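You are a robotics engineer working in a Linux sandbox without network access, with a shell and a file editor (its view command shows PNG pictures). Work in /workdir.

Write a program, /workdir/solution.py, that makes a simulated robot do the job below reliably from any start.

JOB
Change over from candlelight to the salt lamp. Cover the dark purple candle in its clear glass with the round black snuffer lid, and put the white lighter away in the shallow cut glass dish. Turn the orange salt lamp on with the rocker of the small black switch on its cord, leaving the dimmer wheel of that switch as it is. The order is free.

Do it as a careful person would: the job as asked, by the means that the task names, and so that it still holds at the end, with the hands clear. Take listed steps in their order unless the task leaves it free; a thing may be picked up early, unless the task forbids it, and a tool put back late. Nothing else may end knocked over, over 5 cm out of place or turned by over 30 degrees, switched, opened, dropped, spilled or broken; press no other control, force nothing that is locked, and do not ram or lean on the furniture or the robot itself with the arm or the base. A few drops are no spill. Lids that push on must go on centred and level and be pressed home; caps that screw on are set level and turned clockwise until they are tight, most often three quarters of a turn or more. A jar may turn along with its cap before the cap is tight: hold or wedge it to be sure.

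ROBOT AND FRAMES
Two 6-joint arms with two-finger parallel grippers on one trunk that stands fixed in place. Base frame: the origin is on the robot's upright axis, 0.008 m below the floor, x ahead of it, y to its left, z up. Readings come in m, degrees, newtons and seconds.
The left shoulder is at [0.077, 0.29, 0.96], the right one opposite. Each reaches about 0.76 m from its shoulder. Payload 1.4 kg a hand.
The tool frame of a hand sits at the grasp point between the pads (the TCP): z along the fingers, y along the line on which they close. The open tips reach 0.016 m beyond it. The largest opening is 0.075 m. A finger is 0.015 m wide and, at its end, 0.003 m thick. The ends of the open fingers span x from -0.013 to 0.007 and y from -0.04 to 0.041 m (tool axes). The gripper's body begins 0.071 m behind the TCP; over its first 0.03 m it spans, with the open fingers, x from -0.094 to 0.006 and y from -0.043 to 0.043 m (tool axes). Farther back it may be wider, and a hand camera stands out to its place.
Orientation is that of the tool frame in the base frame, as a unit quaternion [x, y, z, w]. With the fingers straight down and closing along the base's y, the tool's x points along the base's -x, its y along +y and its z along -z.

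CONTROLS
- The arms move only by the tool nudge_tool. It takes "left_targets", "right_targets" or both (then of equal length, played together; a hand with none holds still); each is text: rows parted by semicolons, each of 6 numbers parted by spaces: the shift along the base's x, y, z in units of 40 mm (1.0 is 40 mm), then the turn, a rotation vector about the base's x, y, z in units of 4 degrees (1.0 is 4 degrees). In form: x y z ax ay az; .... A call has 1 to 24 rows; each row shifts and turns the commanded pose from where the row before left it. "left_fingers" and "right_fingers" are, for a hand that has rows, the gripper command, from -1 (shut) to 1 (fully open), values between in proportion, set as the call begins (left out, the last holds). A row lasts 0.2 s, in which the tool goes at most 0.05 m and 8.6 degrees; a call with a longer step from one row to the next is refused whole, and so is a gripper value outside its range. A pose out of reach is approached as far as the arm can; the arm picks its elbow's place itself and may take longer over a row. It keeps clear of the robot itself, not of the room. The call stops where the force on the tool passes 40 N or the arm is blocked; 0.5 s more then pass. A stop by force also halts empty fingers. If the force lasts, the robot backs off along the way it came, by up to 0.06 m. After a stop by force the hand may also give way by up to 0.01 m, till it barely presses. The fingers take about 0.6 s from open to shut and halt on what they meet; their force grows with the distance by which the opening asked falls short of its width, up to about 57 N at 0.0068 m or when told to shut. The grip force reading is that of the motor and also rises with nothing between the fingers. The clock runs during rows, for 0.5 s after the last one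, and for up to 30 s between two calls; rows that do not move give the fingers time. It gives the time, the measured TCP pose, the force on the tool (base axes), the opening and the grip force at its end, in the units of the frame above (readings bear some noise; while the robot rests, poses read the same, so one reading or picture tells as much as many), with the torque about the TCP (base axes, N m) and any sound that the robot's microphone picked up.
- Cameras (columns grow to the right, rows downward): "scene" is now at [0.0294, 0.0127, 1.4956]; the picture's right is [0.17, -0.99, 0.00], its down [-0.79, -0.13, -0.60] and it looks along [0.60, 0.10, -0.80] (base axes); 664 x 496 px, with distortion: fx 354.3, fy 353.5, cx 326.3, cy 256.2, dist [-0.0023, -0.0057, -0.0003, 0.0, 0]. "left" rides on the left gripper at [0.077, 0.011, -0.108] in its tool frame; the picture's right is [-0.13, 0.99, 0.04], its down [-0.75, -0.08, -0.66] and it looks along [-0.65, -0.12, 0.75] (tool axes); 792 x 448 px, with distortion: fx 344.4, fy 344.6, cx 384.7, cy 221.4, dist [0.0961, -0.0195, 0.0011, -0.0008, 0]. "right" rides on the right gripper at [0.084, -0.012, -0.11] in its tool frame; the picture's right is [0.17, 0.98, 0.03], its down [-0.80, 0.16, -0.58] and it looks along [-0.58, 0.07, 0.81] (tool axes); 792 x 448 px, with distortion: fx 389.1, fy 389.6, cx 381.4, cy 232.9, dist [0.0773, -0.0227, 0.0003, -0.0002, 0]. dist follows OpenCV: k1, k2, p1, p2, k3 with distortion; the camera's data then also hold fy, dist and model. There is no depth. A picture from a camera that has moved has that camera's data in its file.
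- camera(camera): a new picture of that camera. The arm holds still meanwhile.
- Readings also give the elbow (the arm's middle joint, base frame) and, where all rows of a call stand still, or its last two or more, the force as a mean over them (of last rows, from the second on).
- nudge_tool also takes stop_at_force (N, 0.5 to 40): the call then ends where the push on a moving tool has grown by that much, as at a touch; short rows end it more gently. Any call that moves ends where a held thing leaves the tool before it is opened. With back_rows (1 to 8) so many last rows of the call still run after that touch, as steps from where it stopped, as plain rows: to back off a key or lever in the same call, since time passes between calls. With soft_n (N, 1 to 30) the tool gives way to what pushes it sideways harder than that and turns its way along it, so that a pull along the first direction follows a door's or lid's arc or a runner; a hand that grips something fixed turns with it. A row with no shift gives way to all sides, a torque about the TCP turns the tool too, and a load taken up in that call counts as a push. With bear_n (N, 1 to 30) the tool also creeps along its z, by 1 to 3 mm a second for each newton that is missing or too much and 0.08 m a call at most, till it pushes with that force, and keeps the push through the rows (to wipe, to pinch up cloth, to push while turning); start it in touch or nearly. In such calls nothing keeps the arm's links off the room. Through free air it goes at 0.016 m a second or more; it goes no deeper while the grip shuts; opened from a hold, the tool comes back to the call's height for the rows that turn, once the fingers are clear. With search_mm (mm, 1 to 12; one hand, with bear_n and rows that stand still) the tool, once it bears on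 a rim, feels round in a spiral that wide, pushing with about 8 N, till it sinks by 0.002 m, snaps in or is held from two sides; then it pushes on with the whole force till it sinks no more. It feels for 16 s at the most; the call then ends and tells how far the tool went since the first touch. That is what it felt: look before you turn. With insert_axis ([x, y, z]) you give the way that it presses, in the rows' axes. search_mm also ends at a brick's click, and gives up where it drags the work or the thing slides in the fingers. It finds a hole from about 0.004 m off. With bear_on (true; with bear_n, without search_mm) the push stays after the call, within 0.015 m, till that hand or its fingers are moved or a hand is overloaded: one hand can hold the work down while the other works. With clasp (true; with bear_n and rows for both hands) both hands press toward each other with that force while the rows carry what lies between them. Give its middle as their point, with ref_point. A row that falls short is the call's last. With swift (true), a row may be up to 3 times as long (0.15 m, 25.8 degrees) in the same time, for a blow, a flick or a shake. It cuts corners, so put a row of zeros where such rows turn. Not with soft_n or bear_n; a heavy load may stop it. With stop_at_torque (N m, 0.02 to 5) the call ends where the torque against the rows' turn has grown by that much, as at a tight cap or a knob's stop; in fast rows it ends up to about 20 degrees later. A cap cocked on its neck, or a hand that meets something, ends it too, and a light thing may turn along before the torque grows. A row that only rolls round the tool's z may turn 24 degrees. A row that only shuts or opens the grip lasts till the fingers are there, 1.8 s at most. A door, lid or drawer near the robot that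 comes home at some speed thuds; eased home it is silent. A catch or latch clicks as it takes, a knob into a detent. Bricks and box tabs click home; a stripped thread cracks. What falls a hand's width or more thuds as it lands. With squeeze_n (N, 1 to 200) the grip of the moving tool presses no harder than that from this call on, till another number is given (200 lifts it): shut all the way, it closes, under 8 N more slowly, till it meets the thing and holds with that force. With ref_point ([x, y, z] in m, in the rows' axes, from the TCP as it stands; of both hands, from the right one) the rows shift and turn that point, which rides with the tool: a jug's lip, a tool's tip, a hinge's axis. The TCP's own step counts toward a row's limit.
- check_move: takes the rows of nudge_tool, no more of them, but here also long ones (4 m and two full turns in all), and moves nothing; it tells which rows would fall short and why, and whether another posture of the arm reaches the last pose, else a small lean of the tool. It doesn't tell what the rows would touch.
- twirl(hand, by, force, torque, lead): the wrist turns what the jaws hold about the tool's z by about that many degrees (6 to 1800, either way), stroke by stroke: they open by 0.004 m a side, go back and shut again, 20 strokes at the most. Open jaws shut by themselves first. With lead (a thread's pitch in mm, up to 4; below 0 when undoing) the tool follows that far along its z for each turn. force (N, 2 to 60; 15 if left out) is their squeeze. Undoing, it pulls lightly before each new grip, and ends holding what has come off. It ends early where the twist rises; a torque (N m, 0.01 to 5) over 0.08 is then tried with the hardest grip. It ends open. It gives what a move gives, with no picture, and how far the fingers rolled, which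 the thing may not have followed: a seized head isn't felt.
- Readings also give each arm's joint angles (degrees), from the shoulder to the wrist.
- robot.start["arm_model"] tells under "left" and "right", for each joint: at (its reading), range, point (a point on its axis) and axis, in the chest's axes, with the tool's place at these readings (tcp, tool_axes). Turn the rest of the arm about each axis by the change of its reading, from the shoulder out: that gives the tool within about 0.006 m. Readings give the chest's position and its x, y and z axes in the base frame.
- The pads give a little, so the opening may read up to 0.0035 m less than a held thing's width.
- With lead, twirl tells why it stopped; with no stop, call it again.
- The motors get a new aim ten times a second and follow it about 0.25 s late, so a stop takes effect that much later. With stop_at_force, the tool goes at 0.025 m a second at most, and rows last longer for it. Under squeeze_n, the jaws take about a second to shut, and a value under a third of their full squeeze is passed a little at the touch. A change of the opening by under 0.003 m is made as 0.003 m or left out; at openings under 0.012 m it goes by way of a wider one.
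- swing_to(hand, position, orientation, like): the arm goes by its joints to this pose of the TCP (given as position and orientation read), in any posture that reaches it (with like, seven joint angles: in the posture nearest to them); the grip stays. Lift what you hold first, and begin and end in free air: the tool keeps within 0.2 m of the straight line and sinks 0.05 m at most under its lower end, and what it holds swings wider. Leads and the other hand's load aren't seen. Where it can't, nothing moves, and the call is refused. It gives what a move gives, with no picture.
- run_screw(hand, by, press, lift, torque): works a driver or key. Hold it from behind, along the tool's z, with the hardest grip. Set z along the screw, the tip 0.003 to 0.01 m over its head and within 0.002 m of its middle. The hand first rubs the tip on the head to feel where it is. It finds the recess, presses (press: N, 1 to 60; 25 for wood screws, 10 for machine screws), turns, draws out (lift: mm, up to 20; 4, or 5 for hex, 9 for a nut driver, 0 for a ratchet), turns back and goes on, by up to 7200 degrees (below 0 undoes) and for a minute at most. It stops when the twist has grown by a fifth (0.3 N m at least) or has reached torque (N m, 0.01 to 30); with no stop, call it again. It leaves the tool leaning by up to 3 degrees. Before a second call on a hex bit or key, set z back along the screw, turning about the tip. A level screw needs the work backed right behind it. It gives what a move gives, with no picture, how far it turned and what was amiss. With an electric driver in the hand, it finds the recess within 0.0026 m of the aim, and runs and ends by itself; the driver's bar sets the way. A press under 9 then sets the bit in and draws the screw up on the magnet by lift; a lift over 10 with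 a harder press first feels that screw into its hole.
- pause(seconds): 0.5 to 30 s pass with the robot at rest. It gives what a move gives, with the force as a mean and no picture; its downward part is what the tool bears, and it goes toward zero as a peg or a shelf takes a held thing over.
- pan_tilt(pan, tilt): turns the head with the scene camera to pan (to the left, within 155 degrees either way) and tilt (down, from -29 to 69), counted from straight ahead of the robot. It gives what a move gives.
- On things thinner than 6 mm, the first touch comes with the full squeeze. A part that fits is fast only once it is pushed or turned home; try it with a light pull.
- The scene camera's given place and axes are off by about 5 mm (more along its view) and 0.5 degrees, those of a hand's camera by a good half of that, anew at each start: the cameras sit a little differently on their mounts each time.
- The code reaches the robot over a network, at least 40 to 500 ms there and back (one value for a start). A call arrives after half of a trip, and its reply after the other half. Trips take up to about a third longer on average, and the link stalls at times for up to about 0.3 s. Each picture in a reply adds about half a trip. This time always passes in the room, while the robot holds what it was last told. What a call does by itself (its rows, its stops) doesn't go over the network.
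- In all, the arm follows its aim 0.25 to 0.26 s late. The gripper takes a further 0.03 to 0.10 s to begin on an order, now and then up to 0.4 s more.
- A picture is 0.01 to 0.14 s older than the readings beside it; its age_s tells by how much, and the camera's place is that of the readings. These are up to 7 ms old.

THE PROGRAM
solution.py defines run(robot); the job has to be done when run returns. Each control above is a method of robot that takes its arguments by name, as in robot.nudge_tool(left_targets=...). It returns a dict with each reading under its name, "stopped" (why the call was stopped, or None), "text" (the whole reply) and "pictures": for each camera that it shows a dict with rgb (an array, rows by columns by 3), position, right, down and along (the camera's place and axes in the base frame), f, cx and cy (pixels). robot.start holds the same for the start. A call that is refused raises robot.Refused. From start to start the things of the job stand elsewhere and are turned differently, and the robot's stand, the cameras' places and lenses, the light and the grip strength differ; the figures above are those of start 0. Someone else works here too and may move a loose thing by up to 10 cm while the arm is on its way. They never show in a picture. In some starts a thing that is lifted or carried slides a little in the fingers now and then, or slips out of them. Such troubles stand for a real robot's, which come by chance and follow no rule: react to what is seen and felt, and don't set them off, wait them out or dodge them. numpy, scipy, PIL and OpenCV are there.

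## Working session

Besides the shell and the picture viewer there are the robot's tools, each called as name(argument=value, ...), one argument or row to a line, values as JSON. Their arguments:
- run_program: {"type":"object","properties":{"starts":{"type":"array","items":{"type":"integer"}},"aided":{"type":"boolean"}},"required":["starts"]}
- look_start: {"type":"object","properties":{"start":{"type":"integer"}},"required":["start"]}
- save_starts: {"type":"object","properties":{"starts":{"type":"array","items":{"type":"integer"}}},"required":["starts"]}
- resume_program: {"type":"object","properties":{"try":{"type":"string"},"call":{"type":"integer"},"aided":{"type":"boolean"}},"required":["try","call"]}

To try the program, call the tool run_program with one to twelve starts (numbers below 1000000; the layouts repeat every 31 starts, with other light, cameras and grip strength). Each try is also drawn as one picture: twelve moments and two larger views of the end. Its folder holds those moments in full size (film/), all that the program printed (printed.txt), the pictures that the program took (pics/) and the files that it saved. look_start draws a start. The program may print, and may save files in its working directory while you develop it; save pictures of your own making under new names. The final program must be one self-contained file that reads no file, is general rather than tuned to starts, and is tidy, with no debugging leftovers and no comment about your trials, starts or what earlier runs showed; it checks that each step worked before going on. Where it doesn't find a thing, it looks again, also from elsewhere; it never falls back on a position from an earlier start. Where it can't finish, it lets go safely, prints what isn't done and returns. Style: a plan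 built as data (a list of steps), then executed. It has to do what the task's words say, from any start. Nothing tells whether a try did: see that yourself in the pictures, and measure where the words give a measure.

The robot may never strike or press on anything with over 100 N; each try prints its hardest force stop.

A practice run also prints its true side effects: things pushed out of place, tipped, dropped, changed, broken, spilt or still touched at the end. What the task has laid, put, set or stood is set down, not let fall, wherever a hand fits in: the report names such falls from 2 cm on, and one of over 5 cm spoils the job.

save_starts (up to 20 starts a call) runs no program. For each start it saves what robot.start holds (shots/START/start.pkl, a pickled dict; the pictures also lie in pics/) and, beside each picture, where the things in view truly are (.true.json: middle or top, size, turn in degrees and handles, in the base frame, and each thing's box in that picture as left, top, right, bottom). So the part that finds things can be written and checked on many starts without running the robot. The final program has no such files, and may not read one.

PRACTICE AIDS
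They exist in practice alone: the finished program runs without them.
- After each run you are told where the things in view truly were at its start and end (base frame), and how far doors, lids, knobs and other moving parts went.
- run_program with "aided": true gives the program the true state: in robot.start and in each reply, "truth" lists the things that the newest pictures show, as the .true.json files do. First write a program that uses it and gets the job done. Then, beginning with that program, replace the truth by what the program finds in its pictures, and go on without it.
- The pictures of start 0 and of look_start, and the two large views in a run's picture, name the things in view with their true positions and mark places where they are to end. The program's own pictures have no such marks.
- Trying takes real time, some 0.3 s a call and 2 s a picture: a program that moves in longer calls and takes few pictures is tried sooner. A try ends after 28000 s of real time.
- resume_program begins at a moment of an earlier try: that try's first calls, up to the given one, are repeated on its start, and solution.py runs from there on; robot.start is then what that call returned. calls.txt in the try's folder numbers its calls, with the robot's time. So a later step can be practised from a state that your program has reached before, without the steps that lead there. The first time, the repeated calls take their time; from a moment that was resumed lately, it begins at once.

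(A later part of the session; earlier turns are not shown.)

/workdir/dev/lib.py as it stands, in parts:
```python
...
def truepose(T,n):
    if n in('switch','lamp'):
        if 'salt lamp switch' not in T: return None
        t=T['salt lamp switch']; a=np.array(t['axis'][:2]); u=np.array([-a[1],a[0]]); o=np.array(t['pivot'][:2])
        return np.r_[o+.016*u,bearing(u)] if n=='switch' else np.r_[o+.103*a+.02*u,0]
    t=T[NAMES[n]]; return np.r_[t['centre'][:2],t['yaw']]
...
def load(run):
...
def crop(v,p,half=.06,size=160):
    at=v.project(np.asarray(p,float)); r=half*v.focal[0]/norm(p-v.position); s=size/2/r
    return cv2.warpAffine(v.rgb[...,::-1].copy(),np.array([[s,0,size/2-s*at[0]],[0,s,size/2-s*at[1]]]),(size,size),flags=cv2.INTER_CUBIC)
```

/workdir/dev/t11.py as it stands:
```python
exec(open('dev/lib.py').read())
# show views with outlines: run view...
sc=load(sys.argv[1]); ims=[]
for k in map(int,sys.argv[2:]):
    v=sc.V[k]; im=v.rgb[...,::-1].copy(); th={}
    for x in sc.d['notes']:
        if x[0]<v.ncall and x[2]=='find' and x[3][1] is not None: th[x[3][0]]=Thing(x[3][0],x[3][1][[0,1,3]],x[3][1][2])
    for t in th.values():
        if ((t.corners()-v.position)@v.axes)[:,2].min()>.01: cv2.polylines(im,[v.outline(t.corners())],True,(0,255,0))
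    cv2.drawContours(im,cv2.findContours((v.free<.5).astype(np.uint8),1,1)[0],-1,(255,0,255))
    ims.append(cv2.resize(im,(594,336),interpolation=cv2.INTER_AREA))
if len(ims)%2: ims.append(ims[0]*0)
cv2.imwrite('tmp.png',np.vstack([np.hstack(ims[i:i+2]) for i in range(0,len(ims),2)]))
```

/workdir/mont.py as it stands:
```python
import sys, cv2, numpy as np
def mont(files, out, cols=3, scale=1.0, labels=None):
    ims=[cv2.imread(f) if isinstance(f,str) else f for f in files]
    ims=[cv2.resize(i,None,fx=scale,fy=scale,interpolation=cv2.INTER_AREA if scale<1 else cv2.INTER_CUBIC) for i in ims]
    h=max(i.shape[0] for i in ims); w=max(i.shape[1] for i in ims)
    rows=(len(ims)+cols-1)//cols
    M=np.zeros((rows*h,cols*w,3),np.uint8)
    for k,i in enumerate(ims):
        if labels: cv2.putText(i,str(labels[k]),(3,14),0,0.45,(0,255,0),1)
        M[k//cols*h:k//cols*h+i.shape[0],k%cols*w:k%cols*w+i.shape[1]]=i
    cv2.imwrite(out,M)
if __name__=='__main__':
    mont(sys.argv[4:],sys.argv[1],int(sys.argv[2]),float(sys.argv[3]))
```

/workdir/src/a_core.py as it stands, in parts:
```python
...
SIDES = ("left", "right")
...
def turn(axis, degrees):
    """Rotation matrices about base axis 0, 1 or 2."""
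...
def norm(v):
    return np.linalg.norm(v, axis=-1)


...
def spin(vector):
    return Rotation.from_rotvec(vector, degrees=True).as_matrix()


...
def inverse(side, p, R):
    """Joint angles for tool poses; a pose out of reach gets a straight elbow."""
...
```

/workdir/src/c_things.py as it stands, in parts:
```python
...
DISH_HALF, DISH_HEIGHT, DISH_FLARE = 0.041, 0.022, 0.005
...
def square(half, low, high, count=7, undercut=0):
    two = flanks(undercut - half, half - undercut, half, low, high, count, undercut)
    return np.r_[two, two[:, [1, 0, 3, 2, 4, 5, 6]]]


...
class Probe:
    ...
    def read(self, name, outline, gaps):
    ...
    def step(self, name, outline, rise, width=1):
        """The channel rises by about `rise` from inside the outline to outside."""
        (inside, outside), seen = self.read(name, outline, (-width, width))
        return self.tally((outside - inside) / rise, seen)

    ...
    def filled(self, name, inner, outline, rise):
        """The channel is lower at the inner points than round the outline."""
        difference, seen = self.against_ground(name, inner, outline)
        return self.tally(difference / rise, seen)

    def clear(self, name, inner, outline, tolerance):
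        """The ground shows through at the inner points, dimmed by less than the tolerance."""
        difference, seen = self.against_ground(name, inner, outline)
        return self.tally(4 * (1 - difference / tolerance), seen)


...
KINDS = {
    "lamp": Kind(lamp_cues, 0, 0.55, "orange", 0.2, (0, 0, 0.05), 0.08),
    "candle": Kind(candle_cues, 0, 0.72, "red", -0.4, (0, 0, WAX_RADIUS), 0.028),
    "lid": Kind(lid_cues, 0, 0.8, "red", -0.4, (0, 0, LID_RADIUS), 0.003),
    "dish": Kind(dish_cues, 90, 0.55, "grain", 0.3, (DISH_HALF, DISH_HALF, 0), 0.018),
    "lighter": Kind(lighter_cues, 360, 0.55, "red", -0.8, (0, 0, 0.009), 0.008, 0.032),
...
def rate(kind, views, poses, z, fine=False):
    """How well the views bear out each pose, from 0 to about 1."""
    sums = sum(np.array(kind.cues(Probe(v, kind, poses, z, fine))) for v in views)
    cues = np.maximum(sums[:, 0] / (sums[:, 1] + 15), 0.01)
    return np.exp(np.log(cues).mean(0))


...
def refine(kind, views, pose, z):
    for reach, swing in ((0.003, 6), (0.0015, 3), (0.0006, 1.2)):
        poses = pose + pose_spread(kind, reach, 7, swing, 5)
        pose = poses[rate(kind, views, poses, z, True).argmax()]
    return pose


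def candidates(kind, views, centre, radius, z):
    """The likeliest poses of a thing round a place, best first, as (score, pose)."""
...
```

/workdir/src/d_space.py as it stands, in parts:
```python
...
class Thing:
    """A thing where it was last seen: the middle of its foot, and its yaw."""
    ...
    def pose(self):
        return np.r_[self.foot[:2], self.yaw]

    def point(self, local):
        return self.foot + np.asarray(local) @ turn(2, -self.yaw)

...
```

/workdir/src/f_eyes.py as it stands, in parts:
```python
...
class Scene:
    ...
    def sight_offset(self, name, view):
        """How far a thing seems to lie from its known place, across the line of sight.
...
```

```bash
cd /workdir && python3 dev/story.py runs/020_start9 | cut -c1-190 | awk '$1<150 || $1>335'
```

```text
0  *lid [0.508 0.026 0.768] y-89 t0 *candle [0.633 -0.107 0.793] y-11 t0 *lighter [0.708 -0.031 0.761] y152 t0 *dish [0.612 0.099 0.766] y-149 t0 *switch -12.0  
25  *dial 120.0  
38 v15 find lamp [0.7903 -0.1283 0.7561 0 0] 15 0.83 0.4
38 v15 find candle [0.625 -0.1075 0.7561 0 0] 15 0.9 0.3
38 v15 find lid [0.5 0.0257 0.7561 0 0] 15 0.92 0.3
38 v15 find dish [0.6033 0.1009 0.7561 31 0] 15 0.9 0.7
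38 v15 find lighter [0.6982 -0.0306 0.7561 153.5 0] 15 0.89 1.0
38 v15 find switch [0.7182 -0.1959 0.7561 134.1 0] 15 0.91 0.4
38 v15 plan_taking s=r c=10.2 t=51 q=[29 81 32 21 -28 40] 0.0
41 v16 sight_offset lighter [0.4 0.3 0.6] 0.0
49 v16 fingers 0 0.0218 0.0
49  *lighter [0.714 -0.028 0.763] y163 t8  
50 v16 plan_setting s=r c=2.1 t=42 q=[33 74 37 28 13 5] 0.0
50  *lighter [0.706 -0.032 0.788] y163 t7  
51  *lighter [0.595 0.067 0.832] y-143 t16  
52 v17 sight_offset dish None 0.0
53  *lighter [0.603 0.028 0.828] y-131 t29  
55  *lighter [0.573 0.146 0.886] y-159 t42  
57  *lighter [0.487 0.166 0.966] y159 t37  
58 v20 find dish [0.6095 0.1053 0.7561 30.6 0] 3 0.81 0.1
58 v20 SETBACK the dish is no longer where it was
58 v20 plan_setting s=r c=2.1 t=52 q=[29 74 42 19 30 -10] 0.0
59  *lighter [0.562 0.11 0.822] y-120 t13  
60 v21 sight_offset dish [-0.7 0 -0.8] 0.0
61  *lighter [0.611 0.101 0.832] y-123 t7  
62  *lighter [0.611 0.102 0.825] y-123 t7  
63  *lighter [0.613 0.102 0.817] y-123 t7  
64  *lighter [0.608 0.099 0.794] y-123 t8  
65  *lighter [0.611 0.1 0.793] y-123 t8  
66  *lighter [0.612 0.1 0.785] y-123 t8  
67  *lighter [0.614 0.102 0.784] y-123 t8  
68  *lighter [0.614 0.102 0.783] y-122 t1  
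75 v24 find lighter [0.6065 0.1041 0.7781 238.1 0] 3 0.91 0.2
75 v24 plan_taking s=r c=3.4 t=50 q=[33 75 41 17 19 -17] 0.0
78 v25 sight_offset lighter [0.8 -0.9 -0.9] 0.0
86 v25 fingers 0 0.0214 0.0
86  *lighter [0.614 0.103 0.783] y-122 t1  
87 v25 plan_setting s=r c=1.7 t=50 q=[31 77 37 21 27 -25] 0.0
87  *lighter [0.611 0.101 0.819] y-122 t0  
88  *lighter [0.607 0.091 0.829] y-114 t0  
89 v26 sight_offset dish [-3.6 1.5 0] 0.0
90  *lighter [0.61 0.092 0.83] y-114 t1  
91  *lighter [0.609 0.092 0.82] y-114 t0  
92  *lighter [0.607 0.09 0.798] y-114 t0  
93  *lighter [0.608 0.092 0.801] y-114 t0  
94  *lighter [0.611 0.096 0.804] y-113 t2  
95  *lighter [0.609 0.095 0.791] y-113 t2  
96  *lighter [0.609 0.095 0.787] y-113 t2  
97  *lighter [0.609 0.096 0.783] y-111 t1  
104 v29 find lighter [0.6033 0.0965 0.7781 247 0] 3 0.9 0.2
104 v29 plan_taking s=r c=3.6 t=50 q=[32 72 47 14 19 -17] 0.0
107 v30 sight_offset lighter [-1.4 0.3 -0.9] 0.0
115 v30 fingers 0 0.0221 0.0
115  *lighter [0.609 0.096 0.783] y-124 t1  
116 v30 plan_setting s=r c=1.7 t=50 q=[31 77 38 21 27 -25] 0.0
116  *lighter [0.605 0.094 0.815] y-124 t1  
117  *lighter [0.606 0.087 0.827] y-115 t2  
118 v31 sight_offset dish [-4.8 1.5 -0.9] 0.0
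119  *lighter [0.611 0.09 0.833] y-115 t2  
120  *lighter [0.612 0.091 0.825] y-115 t2  
121  *lighter [0.605 0.087 0.793] y-115 t2  
122  *lighter [0.608 0.092 0.802] y-115 t1  
123  *lighter [0.607 0.095 0.795] y-114 t1  
124  *lighter [0.606 0.094 0.784] y-114 t1  
125  *lighter [0.608 0.095 0.785] y-114 t2  
126  *lighter [0.607 0.096 0.783] y-112 t1  
133 v34 find lighter [0.6003 0.097 0.7781 246.5 0] 3 0.9 0.2
133 v34 plan_taking s=r c=3.5 t=50 q=[31 75 39 21 26 -24] 0.0
136 v35 sight_offset lighter [1 -0.4 0] 0.0
144 v35 fingers 0 0.0214 0.0
144  *lighter [0.609 0.095 0.783] y-114 t1  
145 v35 plan_setting s=r c=1.7 t=51 q=[31 76 38 21 27 -25] 0.0
145  *lighter [0.605 0.093 0.811] y-114 t1  
146  *lighter [0.6 0.083 0.806] y-113 t3  
147 v36 sight_offset dish [-6 2 -1] 0.0
147  *lighter [0.601 0.084 0.809] y-113 t3  
148  *lighter [0.613 0.087 0.832] y-114 t1  
149  *lighter [0.61 0.088 0.816] y-114 t1  
337 v70 sight_offset lighter [1.5 -0.7 -0.2] 0.0
345 v70 fingers 0 0.0216 0.0
345  *lighter [0.609 0.095 0.783] y-113 t1  
346 v70 plan_setting s=r c=1.7 t=50 q=[31 76 40 19 27 -25] 0.0
346  *lighter [0.604 0.093 0.813] y-113 t1  
347  *lighter [0.601 0.086 0.806] y-113 t2  
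348 v71 sight_offset dish [-4.2 2.1 0.6] 0.0
349  *lighter [0.608 0.09 0.814] y-113 t1  
350  *lighter [0.607 0.09 0.807] y-113 t1  
351  *lighter [0.608 0.09 0.807] y-113 t1  
352  *lighter [0.61 0.091 0.805] y-113 t1  
353  *lighter [0.607 0.092 0.791] y-114 t1  
354  *lighter [0.61 0.095 0.792] y-114 t2  
355  *lighter [0.611 0.098 0.793] y-114 t3  
356  *lighter [0.61 0.096 0.783] y-114 t4  
363 v74 find lighter [0.6037 0.0974 0.7781 244.4 0] 3 0.92 0.2
366 v76 lamp_glows False 0.1
366 v76 plan_press s=r c=2.6 t=34 q=[7 76 37 34 -11 106] 0.1
369 v77 sight_offset switch [4.7 0.6 0.7] 0.0
376  *switch -4.1  
377  *switch 12.0 [('heard', 'click')] 
382 v79 lamp_glows True 0.1
382 v79 plan_taking s=r c=4.0 t=32 q=[36 52 81 15 3 -5] 0.0
384  *lid [0.558 -0.002 0.768] y-92 t0  
385 v80 sight_offset lid None 0.0
385  *lid [0.59 -0.022 0.768] y-93 t0  
391 v83 find lid None 3 None 0.0
398 v87 find lid [0.5833 -0.0218 0.7561 0 0] 4 0.92 0.1
405 v90 find lid [0.5836 -0.0213 0.7561 0 0] 3 0.94 0.1
405 v90 SETBACK the lid is no longer where it was
405 v90 plan_taking s=r c=4.0 t=32 q=[30 63 58 28 -9 15] 0.0
407 v91 sight_offset lid [0 0 0] 0.0
414 v91 fingers 0 0.0155 0.0
415 v91 plan_setting s=r c=2.3 t=32 q=[19 58 51 39 -1 1] 0.0
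415  *lid [0.582 -0.026 0.795] y-93 t2  
416  *lid [0.62 -0.115 0.886] y-87 t2  
417 v92 sight_offset candle [-0.1 3.3 0.7] 0.0
418  *lid [0.625 -0.112 0.891] y-88 t1  
419  *lid [0.627 -0.111 0.88] y-88 t1  
420  *lid [0.632 -0.109 0.881] y-87 t0  
421  *lid [0.627 -0.11 0.853] y-88 t1  
422  *lid [0.628 -0.105 0.855] y-87 t1  
423  *lid [0.632 -0.104 0.855] y-87 t1  
424  *lid [0.633 -0.103 0.851] y-87 t1  
425  *lid [0.634 -0.103 0.844] y-87 t0  
432 v95 find lid [0.627 -0.102 0.8321 0 0] 3 0.87 0.1
432 v95 plan_taking s=r c=7.4 t=32 q=[20 60 48 41 -1 1] 0.0
435 v96 sight_offset lid [0.1 -1.3 -0.4] 0.0
442 v96 fingers 0 0.0158 0.0
442  *lid [0.635 -0.104 0.845] y-87 t0  
443 v96 SETBACK the right arm was stopped: stopped in row 4 (right hand): the held thing left the tool; the commanded pose is now the measured one
443  *lid [0.629 -0.108 0.844] y-85 t0 *candle [0.634 -0.107 0.793] y-11 t0  stopped in row 4 (right hand): the held thing left the tool; the commanded pose is now the measured one
450 v99 find lid [0.6233 -0.1065 0.8321 0 0] 3 0.79 0.1
```

View /workdir/runs/020_start20/film.png

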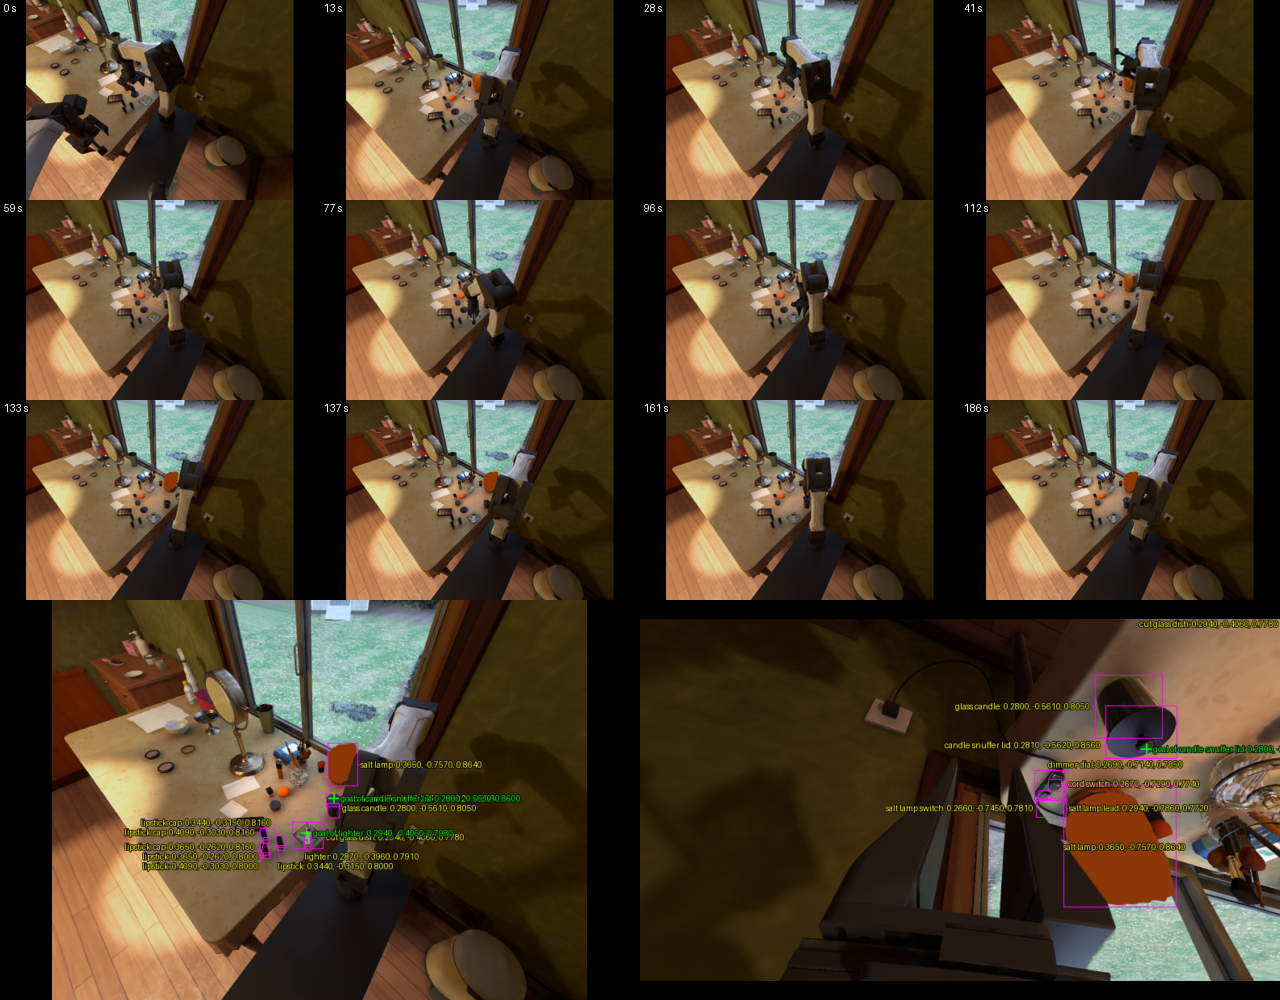

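```bash
cd /workdir && python3 dev/t11.py runs/020_start9 17 18 19 20 26 92 && python3 dev/story.py runs/020_start9 38 70 | cut -c1-200;  python3 dev/story.py runs/020_start20 | cut -c1-150 | tail -42
```

```text
38 v15 find lamp [0.7903 -0.1283 0.7561 0 0] 15 0.83 0.4
38 v15 find candle [0.625 -0.1075 0.7561 0 0] 15 0.9 0.3
38 v15 find lid [0.5 0.0257 0.7561 0 0] 15 0.92 0.3
38 v15 find dish [0.6033 0.1009 0.7561 31 0] 15 0.9 0.7
38 v15 find lighter [0.6982 -0.0306 0.7561 153.5 0] 15 0.89 1.0
38 v15 find switch [0.7182 -0.1959 0.7561 134.1 0] 15 0.91 0.4
38 v15 plan_taking s=r c=10.2 t=51 q=[29 81 32 21 -28 40] 0.0
40 r [0.6711 -0.0067 0.816] [-2.5 5.4 4.9] [0 0 0 0 0 0] F [-12.8 -7.2 1.4] 0.0481   
41 v16 sight_offset lighter [0.4 0.3 0.6] 0.0
42 r [0.6803 -0.024 0.8235] [0.6 0.7 4.5] [0 0 0 0 0 0] F [1.1 1.2 0] 0.0481   
43 r [0.6803 -0.024 0.8146] [0.7 0.9 9.3] [0 0 0 0 0 0] F [-7.7 -2.6 1.4] 0.0481   
44 r [0.6804 -0.0239 0.8057] [-2.1 -0.7 -7.2] [-0.1 0.2 1.3 -1.2 0.3 0.3] F [1 1.2 0.5] 0.0481   
45 r [0.6805 -0.0239 0.7968] [2.1 0.2 6.6] [-0.2 0.6 -0.9 0.4 0.5 0.2] F [-13.6 -7.2 2.1] 0.0481   
46 r [0.6806 -0.0238 0.7879] [-0.8 0.5 -0.6] [-0.2 1.2 -1.2 0.8 0.7 0.1] F [-11.2 -6.1 1.2] 0.0481   
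47 r [0.6806 -0.0237 0.779] [-1.1 0.3 0] [-0.2 1.4 -1.5 1 0.4 0.1] F [-2.4 0.8 1.3] 0.0481   
48 r [0.6806 -0.0237 0.771] [0.6 0.5 4.2] [-0.2 1.4 -1.5 1 0.4 0.1] F [-6.5 -3.2 3] 0.0481   
49 v16 fingers 0 0.0218 0.0
49  *lighter [0.714 -0.028 0.763] y163 t8  
50 r [0.6806 -0.0237 0.821] [-3.4 -2.7 -16.7] [0 0 0 0 0 0] [0.6918 -0.0307 0.7896] F [3 1.2 -2.8] 0.0218  *lighter [0.706 -0.032 0.788] y163 t7  
50 v16 plan_setting s=r c=2.1 t=42 q=[33 74 37 28 13 5] 0.0
51 r [0.573 0.0581 0.8502] [4.5 -4.4 4.5] [0 0 0 0 0 0] [0.5849 0.0602 0.8369] F [-4.3 -2.9 0.1] 0.0218  *lighter [0.595 0.067 0.832] y-143 t16  
52 v17 sight_offset dish None 0.0
53 r [0.5815 0.0199 0.8639] [-0.7 -2.4 -12.3] [0 0 0 0 0 0] [0.5941 0.0183 0.8356] F [7.6 4.2 0.3] 0.0218  *lighter [0.603 0.028 0.828] y-131 t29  
55 r [0.5484 0.1336 0.9021] [2.8 -3.6 3.2] [0 0 0 0 0 0] [0.5565 0.1441 0.8904] F [-7 -5.1 -1] 0.0218  *lighter [0.573 0.146 0.886] y-159 t42  
57 r [0.4616 0.1649 0.9998] [-0.2 -0.3 -10.6] [0 0 0 0 0 0] [0.4731 0.1697 0.9728] F [-3.1 -3.8 -2.4] 0.0218  *lighter [0.487 0.166 0.966] y159 t37  
58 v20 find dish [0.6095 0.1053 0.7561 30.6 0] 3 0.81 0.1
58 v20 SETBACK the dish is no longer where it was
58 v20 plan_setting s=r c=2.1 t=52 q=[29 74 42 19 30 -10] 0.0
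59 r [0.5505 0.0867 0.8387] [-4 4.1 2.1] [0 0 0 0 0 0] [0.5514 0.1032 0.8247] F [-9.8 -6.3 -0.3] 0.0218  *lighter [0.562 0.11 0.822] y-120 t13  
60 v21 sight_offset dish [-0.7 0 -0.8] 0.0
61 r [0.5943 0.0797 0.8444] [-0.6 0.8 2.7] [0 0 0 0 0 0] [0.6015 0.0942 0.8328] F [-8.3 -3.7 0.1] 0.0218  *lighter [0.611 0.101 0.832] y-123 t7  
62 r [0.5941 0.0797 0.8352] [0.2 1.3 5.1] [0 0 0 0 0 0] [0.6022 0.0947 0.826] F [-1.5 -0.3 -0.3] 0.0218  *lighter [0.611 0.102 0.825] y-123 t7  
63 r [0.594 0.0797 0.8261] [1.7 1.7 5.3] [-0.2 0.2 0.7 -0.8 0.4 -0] [0.6037 0.0952 0.8172] F [-0.5 0.4 2.2] 0.0218  *lighter [0.613 0.102 0.817] y-123 t7  
64 r [0.5939 0.0797 0.8169] [-2.7 -1.8 -7.5] [-0.3 0.4 1.1 -0.8 0.8 -0] [0.5987 0.0917 0.7951] F [2 1.2 1.1] 0.0218  *lighter [0.608 0.099 0.794] y-123 t8  
65 r [0.5937 0.0797 0.8078] [-0.3 -1 0.7] [-0.2 0.5 -0.5 0.2 0.5 -0.1] [0.601 0.0926 0.7942] F [-0.1 0.8 0.3] 0.0218  *lighter [0.611 0.1 0.793] y-123 t8  
66 r [0.5936 0.0798 0.7986] [0.7 -0.9 1.7] [-0.2 0.6 -0.5 0.1 0.4 -0.1] [0.6019 0.0926 0.786] F [-2.8 -0.6 0.4] 0.0218  *lighter [0.612 0.1 0.785] y-123 t8  
67 r [0.5936 0.0798 0.7906] [3.2 0.1 7.6] [-0.2 0.6 -0.5 0.1 0.4 -0.1] [0.6047 0.0938 0.784] F [-1.5 -0.8 2.1] 0.0218  *lighter [0.614 0.102 0.784] y-123 t8  
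68  *lighter [0.614 0.102 0.783] y-122 t1  
69 r [0.5936 0.0798 0.8406] [-1.3 -1.5 -12.4] [0 0 0 0 0 0] F [-2.3 -0.9 -3.3] 0.0338   
21 v8 find switch [0.2648 -0.7266 0.7728 85 0] 8 0.95 0.2
21 v8 plan_taking s=r c=3.3 t=18 q=[-43 39 98 30 13 -44] 0.1
25 v9 sight_offset lighter [-1.4 -1.1 -1.4] 0.0
33 v9 fingers 0 0.0218 0.0
34 v9 plan_setting s=r c=0.3 t=8 q=[-23 8 139 26 -5 30] 0.0
34  *lighter [0.392 -0.583 0.811] y1 t1  
35  *lighter [0.289 -0.401 0.839] y-55 t11  
36 v10 sight_offset dish [-2.4 -0.9 -0.6] 0.0
37  *lighter [0.289 -0.399 0.839] y-55 t11  
38  *lighter [0.291 -0.4 0.834] y-54 t10  
39  *lighter [0.289 -0.399 0.824] y-54 t10  
40  *lighter [0.289 -0.4 0.815] y-55 t11  
41  *lighter [0.289 -0.4 0.806] y-54 t10  
42  *lighter [0.288 -0.399 0.796] y-54 t10  
43  *lighter [0.289 -0.399 0.791] y-54 t10  
44  *lighter [0.287 -0.396 0.791] y-54 t10 *dish [0.294 -0.406 0.778] y81 t0  
52 v13 find lighter [0.2812 -0.3923 0.7908 307.1 -0.175] 3 0.86 0.2
55 v15 lamp_glows False 0.1
55 v15 plan_press s=r c=2.4 t=32 q=[-68 38 101 9 -4 47] 0.2
58 v16 sight_offset switch [-1 -1.3 1.3] 0.0
64  *switch -11.6  
65  *switch -11.0  
68  *switch -8.6  
70  *switch 12.0 [('heard', 'click')] 
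75 v18 lamp_glows True 0.1
75 v18 plan_taking s=r c=3.5 t=4 q=[-19 36 101 38 1 -7] 0.0
78 v19 sight_offset lid [-1.2 -1 -0.6] 0.0
85 v19 fingers 0 0.016 0.0
85  *lid [0.407 -0.424 0.78] y83 t0  
86 v19 plan_setting s=r c=7.4 t=0 q=[-49 28 95 57 0 -1] 0.0
86  *lid [0.403 -0.422 0.824] y83 t1  
87  *lid [0.286 -0.569 0.909] y48 t4  
88 v20 sight_offset candle [0.3 -0.1 0.1] 0.0
89  *lid [0.282 -0.563 0.905] y47 t5  
90  *lid [0.282 -0.563 0.898] y47 t5  
91  *lid [0.281 -0.562 0.89] y47 t5  
92  *lid [0.281 -0.562 0.88] y47 t5  
93  *lid [0.281 -0.562 0.871] y47 t5  
94  *lid [0.281 -0.562 0.861] y47 t5  
95  *lid [0.282 -0.562 0.858] y47 t4  
96  *lid [0.281 -0.562 0.856] y47 t0  
103 v23 find lid [0.2765 -0.5573 0.8488 0 0] 3 0.88 0.1
```

View /workdir/tmp.png

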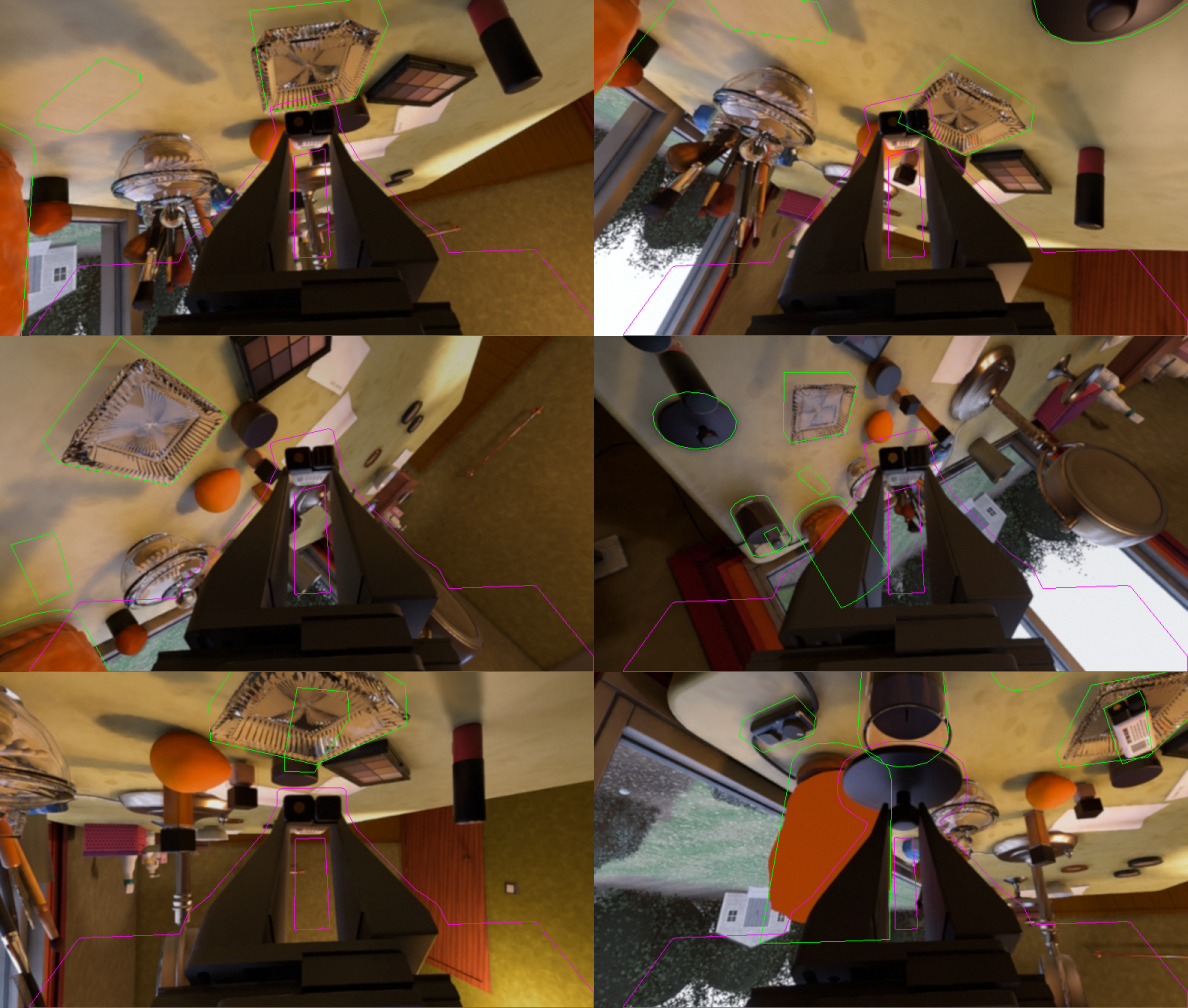

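```bash
cd /workdir && cat > dev/t14.py <<'E'
exec(open('dev/lib.py').read())
def cmds(L):
    aim={s:(np.array(L[0][s+'_position']),Rotation.from_quat(L[0][s+'_orientation']).as_matrix()) for s in SIDES}; out={}
    for i,r in enumerate(L):
        for s in SIDES:
            t=r['args'].get(s+'_targets')
            if t:
                for w in t.split(';'):
                    row=np.array(w.split(),float); aim[s]=(aim[s][0]+row[:3]*.04,spin(row[3:]*4)@aim[s][1])
                rd=(np.array(r[s+'_position']),Rotation.from_quat(r[s+'_orientation']).as_matrix())
                if r['stopped']: aim[s]=rd
                j=r[s+'_joint angles']; g=1 if s=='right' else -1
                out[i]=(s,inverse(s,*aim[s]),np.array([g*j[0],j[1],j[3],j[4],g*(90-j[5]),g*j[6]]),inverse(s,*rd),rd[0]-aim[s][0],t.count(';')+1,r['t'])
    return out
if __name__=='__main__':
  C=cmds(pickle.load(open(sys.argv[1]+'/log.pkl','rb'))['log'])
  for i in C:
    if int(sys.argv[2])<=i<int(sys.argv[3]): s,c,q,qi,e,n,t=C[i]; print(i,n,t,c[:4].round(2),'read',q[:4],'lag',(c-qi).round(2),(e*1000).round(1))
E
python3 dev/t14.py runs/020_start9 42 51; python3 dev/t14.py runs/020_start9 61 68; python3 dev/t14.py runs/020_start9 418 426
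cat > dev/t15.py <<'E'
exec(open('dev/lib.py').read())
sc=load('runs/020_start9'); N=[x for x in sc.d['notes'] if x[2]=='find'][:6]
for x in N: sc.things[x[3][0]]=Thing(x[3][0],x[3][1][[0,1,3]],x[3][1][2])
d=sc.things['dish']
for DISH_FLARE in(.005,.009,.013,.017,.022):
    print(DISH_FLARE,[((refine(KINDS['dish'],V,d.pose,sc.table)-d.pose)[:2]*1000).round(1).tolist()+[round(float(rate(KINDS['dish'],V,d.pose[None],sc.table,True)[0]),2)] for V in(sc.calibration.views,sc.V[18:21])],[None if (o:=sc.sight_offset('dish',sc.V[k])) is None else (o*1000).round().astype(int).tolist() for k in(17,18,19,20,21,26)])
cv2.imwrite('tmp.png',np.hstack([crop(sc.V[k],d.point([0,0,.011]),.075,300) for k in(17,18,19,21)]))
E
python3 dev/t15.py
```

```text
42 3 98.5 [28.68 76.98 27.89 26.49] read [28.8 76.9 27.2 26.9] lag [-0.12  0.08  0.64 -0.35  0.33  0.38] [0.5 0.7 4.7]
43 2 99.7 [28.69 77.48 28.91 24.97] read [28.8 77.2 27.7 26.1] lag [-0.14  0.23  1.43 -1.29  0.34  0.37] [0.5 0.8 9.5]
44 3 101.2 [28.56 78.33 30.9  22.44] read [28.8 77.7 32.  21.9] lag [-0.19  0.66 -1.18  0.62  0.47  0.19] [-1.1  0.4  1.2]
45 1 102.3 [28.5  79.48 29.21 22.78] read [28.7 78.3 30.2 22.1] lag [-0.17  1.28 -1.24  0.83  0.69  0.12] [1.  0.6 8.7]
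46 3 103.8 [28.52 80.95 29.17 22.01] read [28.7 79.6 30.7 21.2] lag [-0.14  1.53 -1.91  1.11  0.23  0.13] [0.3 1.2 7.4]
47 2 105.0 [28.54 82.14 28.88 21.19] read [28.6 80.6 30.5 20.6] lag [-0.12  1.73 -1.99  0.91  0.01  0.11] [0.  1.5 8.4]
48 3 106.4 [28.54 83.06 28.83 20.32] read [28.6 81.6 29.5 20.3] lag [-0.1   1.44 -0.58  0.01  0.17  0.11] [ 1.7  1.7 12.7]
49 1 108.2 [28.54 83.06 28.83 20.32] read [28.6 82.6 27.4 20.6] lag [-0.06  0.75  0.75  0.23  0.15  0.19] [ 4.9  2.9 14.6]
50 5 110.0 [28.69 77.45 27.48 26.42] read [28.7 78.3 28.7 25.7] lag [ 0.02 -0.79 -1.4   0.86 -0.25  0.06] [ -3.5  -1.4 -16.9]
61 4 132.3 [29.1  70.31 36.76 24.55] read [29.3 69.8 37.1 24.6] lag [-0.19  0.55 -0.45  0.07  0.45 -0.02] [-0.6  0.8  2.8]
62 2 133.6 [29.11 70.72 38.04 22.86] read [29.3 70.4 37.4 23.6] lag [-0.19  0.19  0.82 -0.85  0.45 -0.02] [0.1 1.3 5.3]
63 3 135.0 [28.94 71.4  39.85 20.5 ] read [29.3 71.  38.7 21.3] lag [-0.34  0.46  1.12 -0.78  0.88 -0.05] [ 1.9  2.9 10.2]
64 3 136.4 [28.8  72.29 41.04 19.  ] read [29.  71.6 41.9 18.6] lag [-0.21  0.51 -0.62  0.34  0.51 -0.16] [-0.5  1.1  1.9]
65 1 137.4 [28.91 73.06 40.21 18.61] read [29.  72.4 40.7 18.6] lag [-0.1   0.64 -0.51 -0.01  0.28 -0.09] [-0.5  0.3  3.5]
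66 2 138.7 [28.99 73.93 40.7  17.15] read [29.1 73.5 40.3 18. ] lag [-0.09  0.31  0.56 -0.94  0.15 -0.09] [-0.3  0.7  4.9]
67 3 140.2 [29.09 74.73 40.94 16.11] read [29.2 74.1 40.1 16.9] lag [-0.07  0.85  0.36 -0.36  0.15 -0.16] [ 2.1  1.7 10.9]
418 3 767.4 [19.19 57.74 37.51 49.  ] read [19.2 57.2 39.  49. ] lag [ 0.04  0.57 -1.57  0.08  0.07 -0.01] [-3.9 -2.  -3.7]
419 2 768.6 [19.26 57.39 40.19 46.67] read [19.2 57.5 40.9 46.8] lag [ 0.08 -0.11 -0.78 -0.04  0.02  0.13] [-2.4 -1.8 -5.9]
420 1 769.8 [19.4  57.19 41.69 44.55] read [19.4 57.5 41.  45.5] lag [ 0.02 -0.25  0.54 -0.8  -0.04  0.19] [-1.3 -0.7 -0.6]
421 3 771.2 [19.8  57.05 44.83 41.83] read [19.5 57.8 46.  41.6] lag [ 0.31 -0.73 -1.4   0.43 -0.05  0.11] [ -3.3  -4.5 -15.3]
422 2 772.5 [20.15 56.69 45.03 40.96] read [19.9 57.8 45.9 41.1] lag [ 0.21 -1.16 -0.77 -0.2   0.06  0.  ] [ -4.   -4.  -16.9]
423 2 773.7 [20.11 56.63 46.89 38.83] read [19.9 57.5 47.1 39.1] lag [ 0.21 -0.82 -0.28 -0.23 -0.09  0.05] [ -2.2  -2.9 -10.5]
424 3 775.2 [20.11 56.83 48.32 37.19] read [19.9 57.6 48.  37.8] lag [ 0.18 -0.68  0.2  -0.49 -0.01  0.07] [-1.3 -2.5 -6.6]
425 1 776.4 [20.11 56.83 48.32 37.19] read [19.9 57.5 49.  36.9] lag [ 0.19 -0.64 -0.76  0.32 -0.04  0.07] [ -1.9  -2.8 -10.7]
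0.005 [[0.0, 0.0, 0.75], [5.1, 4.7, 0.55]] [None, [2, 2, 4], [-1, -1, -1], [4, -3, 4], [5, -3, 3], [2, 0, 1]]
0.009 [[-1.7, -1.9, 0.73], [4.4, -1.1, 0.6]] [[5, -1, 3], [2, -1, 0], [-2, 0, -1], [2, -2, 2], [1, 0, 1], [1, 1, 2]]
0.013 [[-2.2, -3.8, 0.67], [-0.7, -2.5, 0.7]] [[4, -3, 1], [1, -1, -1], [-2, 0, -1], [0, 1, 0], [-1, 0, -1], [2, 0, 1]]
0.017 [[-3.0, -3.0, 0.62], [-1.6, -2.5, 0.62]] [[1, -3, -2], [-1, -1, -3], [-2, 0, -1], [0, 1, 0], [-3, 0, -3], [2, 0, 2]]
0.022 [[-3.1, -2.6, 0.59], [1.2, -1.4, 0.62]] [[-1, -3, -3], [-4, -1, -4], [-1, -2, -1], [0, 1, 0], [0, 0, -1], [1, 0, 1]]
```

View /workdir/tmp.png

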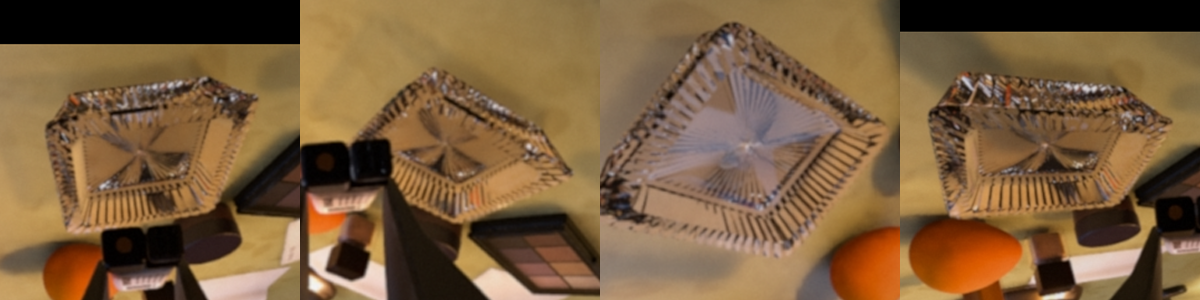

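```bash
cd /workdir && cat >> dev/lib.py <<'E'
def frame_map(sc,things):
    """truth -> my frame"""
    names=('lid','candle','lighter'); A=np.array([truepose(sc.T,n)[:2] for n in names]); B=np.array([things[n][:2] for n in names])
    a,b=A-A.mean(0),B-B.mean(0); ang=np.degrees(np.arctan2((a[:,0]*b[:,1]-a[:,1]*b[:,0]).sum(),(a*b).sum()))
    return lambda p:np.r_[turn(2,ang)[:2,:2]@(np.array(p[:2])-A.mean(0))+B.mean(0),p[2]+ang]
def surveyed(sc):
    V=sc.calibration.views
    return {n:refine(KINDS[n],V,candidates(KINDS[n],V,truepose(sc.T,n),.04,sc.table)[0][1],sc.table) for n in('lid','candle','lighter')}
E
cat > dev/t15.py <<'E'
exec(open('dev/lib.py').read())
S=[]
for run in sorted(glob.glob('runs/00[89]_*')+glob.glob('runs/020_*')):
    sc=load(run); p=frame_map(sc,surveyed(sc))(truepose(sc.T,'dish')); S.append((sc.calibration.views,p,sc.table)); print(run,sc.T['cut glass dish']['size'],end=';')
    if run.endswith('020_start9'): S+=[(sc.V[18:21],p,sc.table),([sc.V[17],sc.V[21]],p,sc.table)]
def mk(h,H,fl):
    def cues(probe):
        rim=square(h,.001,H,undercut=fl); wall=square(DISH_HALF-.005,.015,.015)
        return [probe.step("grain", rim, -0.5, 1.6), probe.filled("grain", wall, rim, -0.5),probe.clear("red", wall, rim, 0.8)]
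    return KINDS['dish']._replace(cues=cues)
out=[]
for h in(.042,.044,.046):
  for H in(.016,.019,.022):
    for fl in(.005,.009,.012,.015):
        k=mk(h,H,fl); P=[refine(k,V,p,z) for V,p,z in S]; E=np.array([(a-s[1])[:2] for a,s in zip(P,S)])*1000; r=np.array([rate(k,s[0],a[None],s[2],True)[0] for a,s in zip(P,S)])
        out.append((round(r.mean(),3),h,H,fl,np.sqrt((E**2).sum(1).mean()).round(1),norm(E).max().round(1),r[-2:].round(2)))
print()
for o in sorted(out,key=lambda o:-o[0])[:10]: print(*o)
print()
for o in sorted(out,key=lambda o:o[4])[:6]: print(*o)
E
python3 dev/t15.py
```

```text
runs/008_start27 [0.082, 0.082, 0.022];runs/008_start9 [0.082, 0.082, 0.022];runs/009_start20 [0.082, 0.082, 0.022];runs/009_start24 [0.082, 0.082, 0.022];runs/009_start30 [0.082, 0.082, 0.022];runs/009_start46 [0.082, 0.082, 0.022];runs/009_start50 [0.082, 0.082, 0.022];runs/009_start60 [0.082, 0.082, 0.022];runs/009_start79 [0.082, 0.082, 0.022];runs/020_start20 [0.082, 0.082, 0.022];runs/020_start9 [0.082, 0.082, 0.022];
0.743 0.044 0.019 0.009 2.6 6.6 [0.75 0.64]
0.735 0.044 0.016 0.009 2.4 3.6 [0.71 0.59]
0.735 0.044 0.019 0.005 3.3 6.5 [0.66 0.55]
0.734 0.044 0.022 0.009 2.9 5.9 [0.7  0.67]
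0.733 0.044 0.016 0.005 3.4 6.7 [0.65 0.54]
0.732 0.046 0.016 0.009 3.0 5.7 [0.68 0.55]
0.731 0.042 0.022 0.005 3.2 6.1 [0.7 0.6]
0.729 0.044 0.019 0.012 2.0 3.6 [0.76 0.62]
0.728 0.046 0.016 0.012 2.3 4.1 [0.68 0.62]
0.727 0.044 0.022 0.012 2.7 5.0 [0.76 0.66]

0.714 0.046 0.019 0.015 1.7 3.2 [0.72 0.62]
0.725 0.046 0.019 0.012 1.9 3.6 [0.74 0.64]
0.712 0.044 0.016 0.015 2.0 3.0 [0.68 0.6 ]
0.729 0.044 0.019 0.012 2.0 3.6 [0.76 0.62]
0.715 0.044 0.019 0.015 2.1 3.3 [0.73 0.61]
0.723 0.044 0.016 0.012 2.2 3.3 [0.72 0.59]
```

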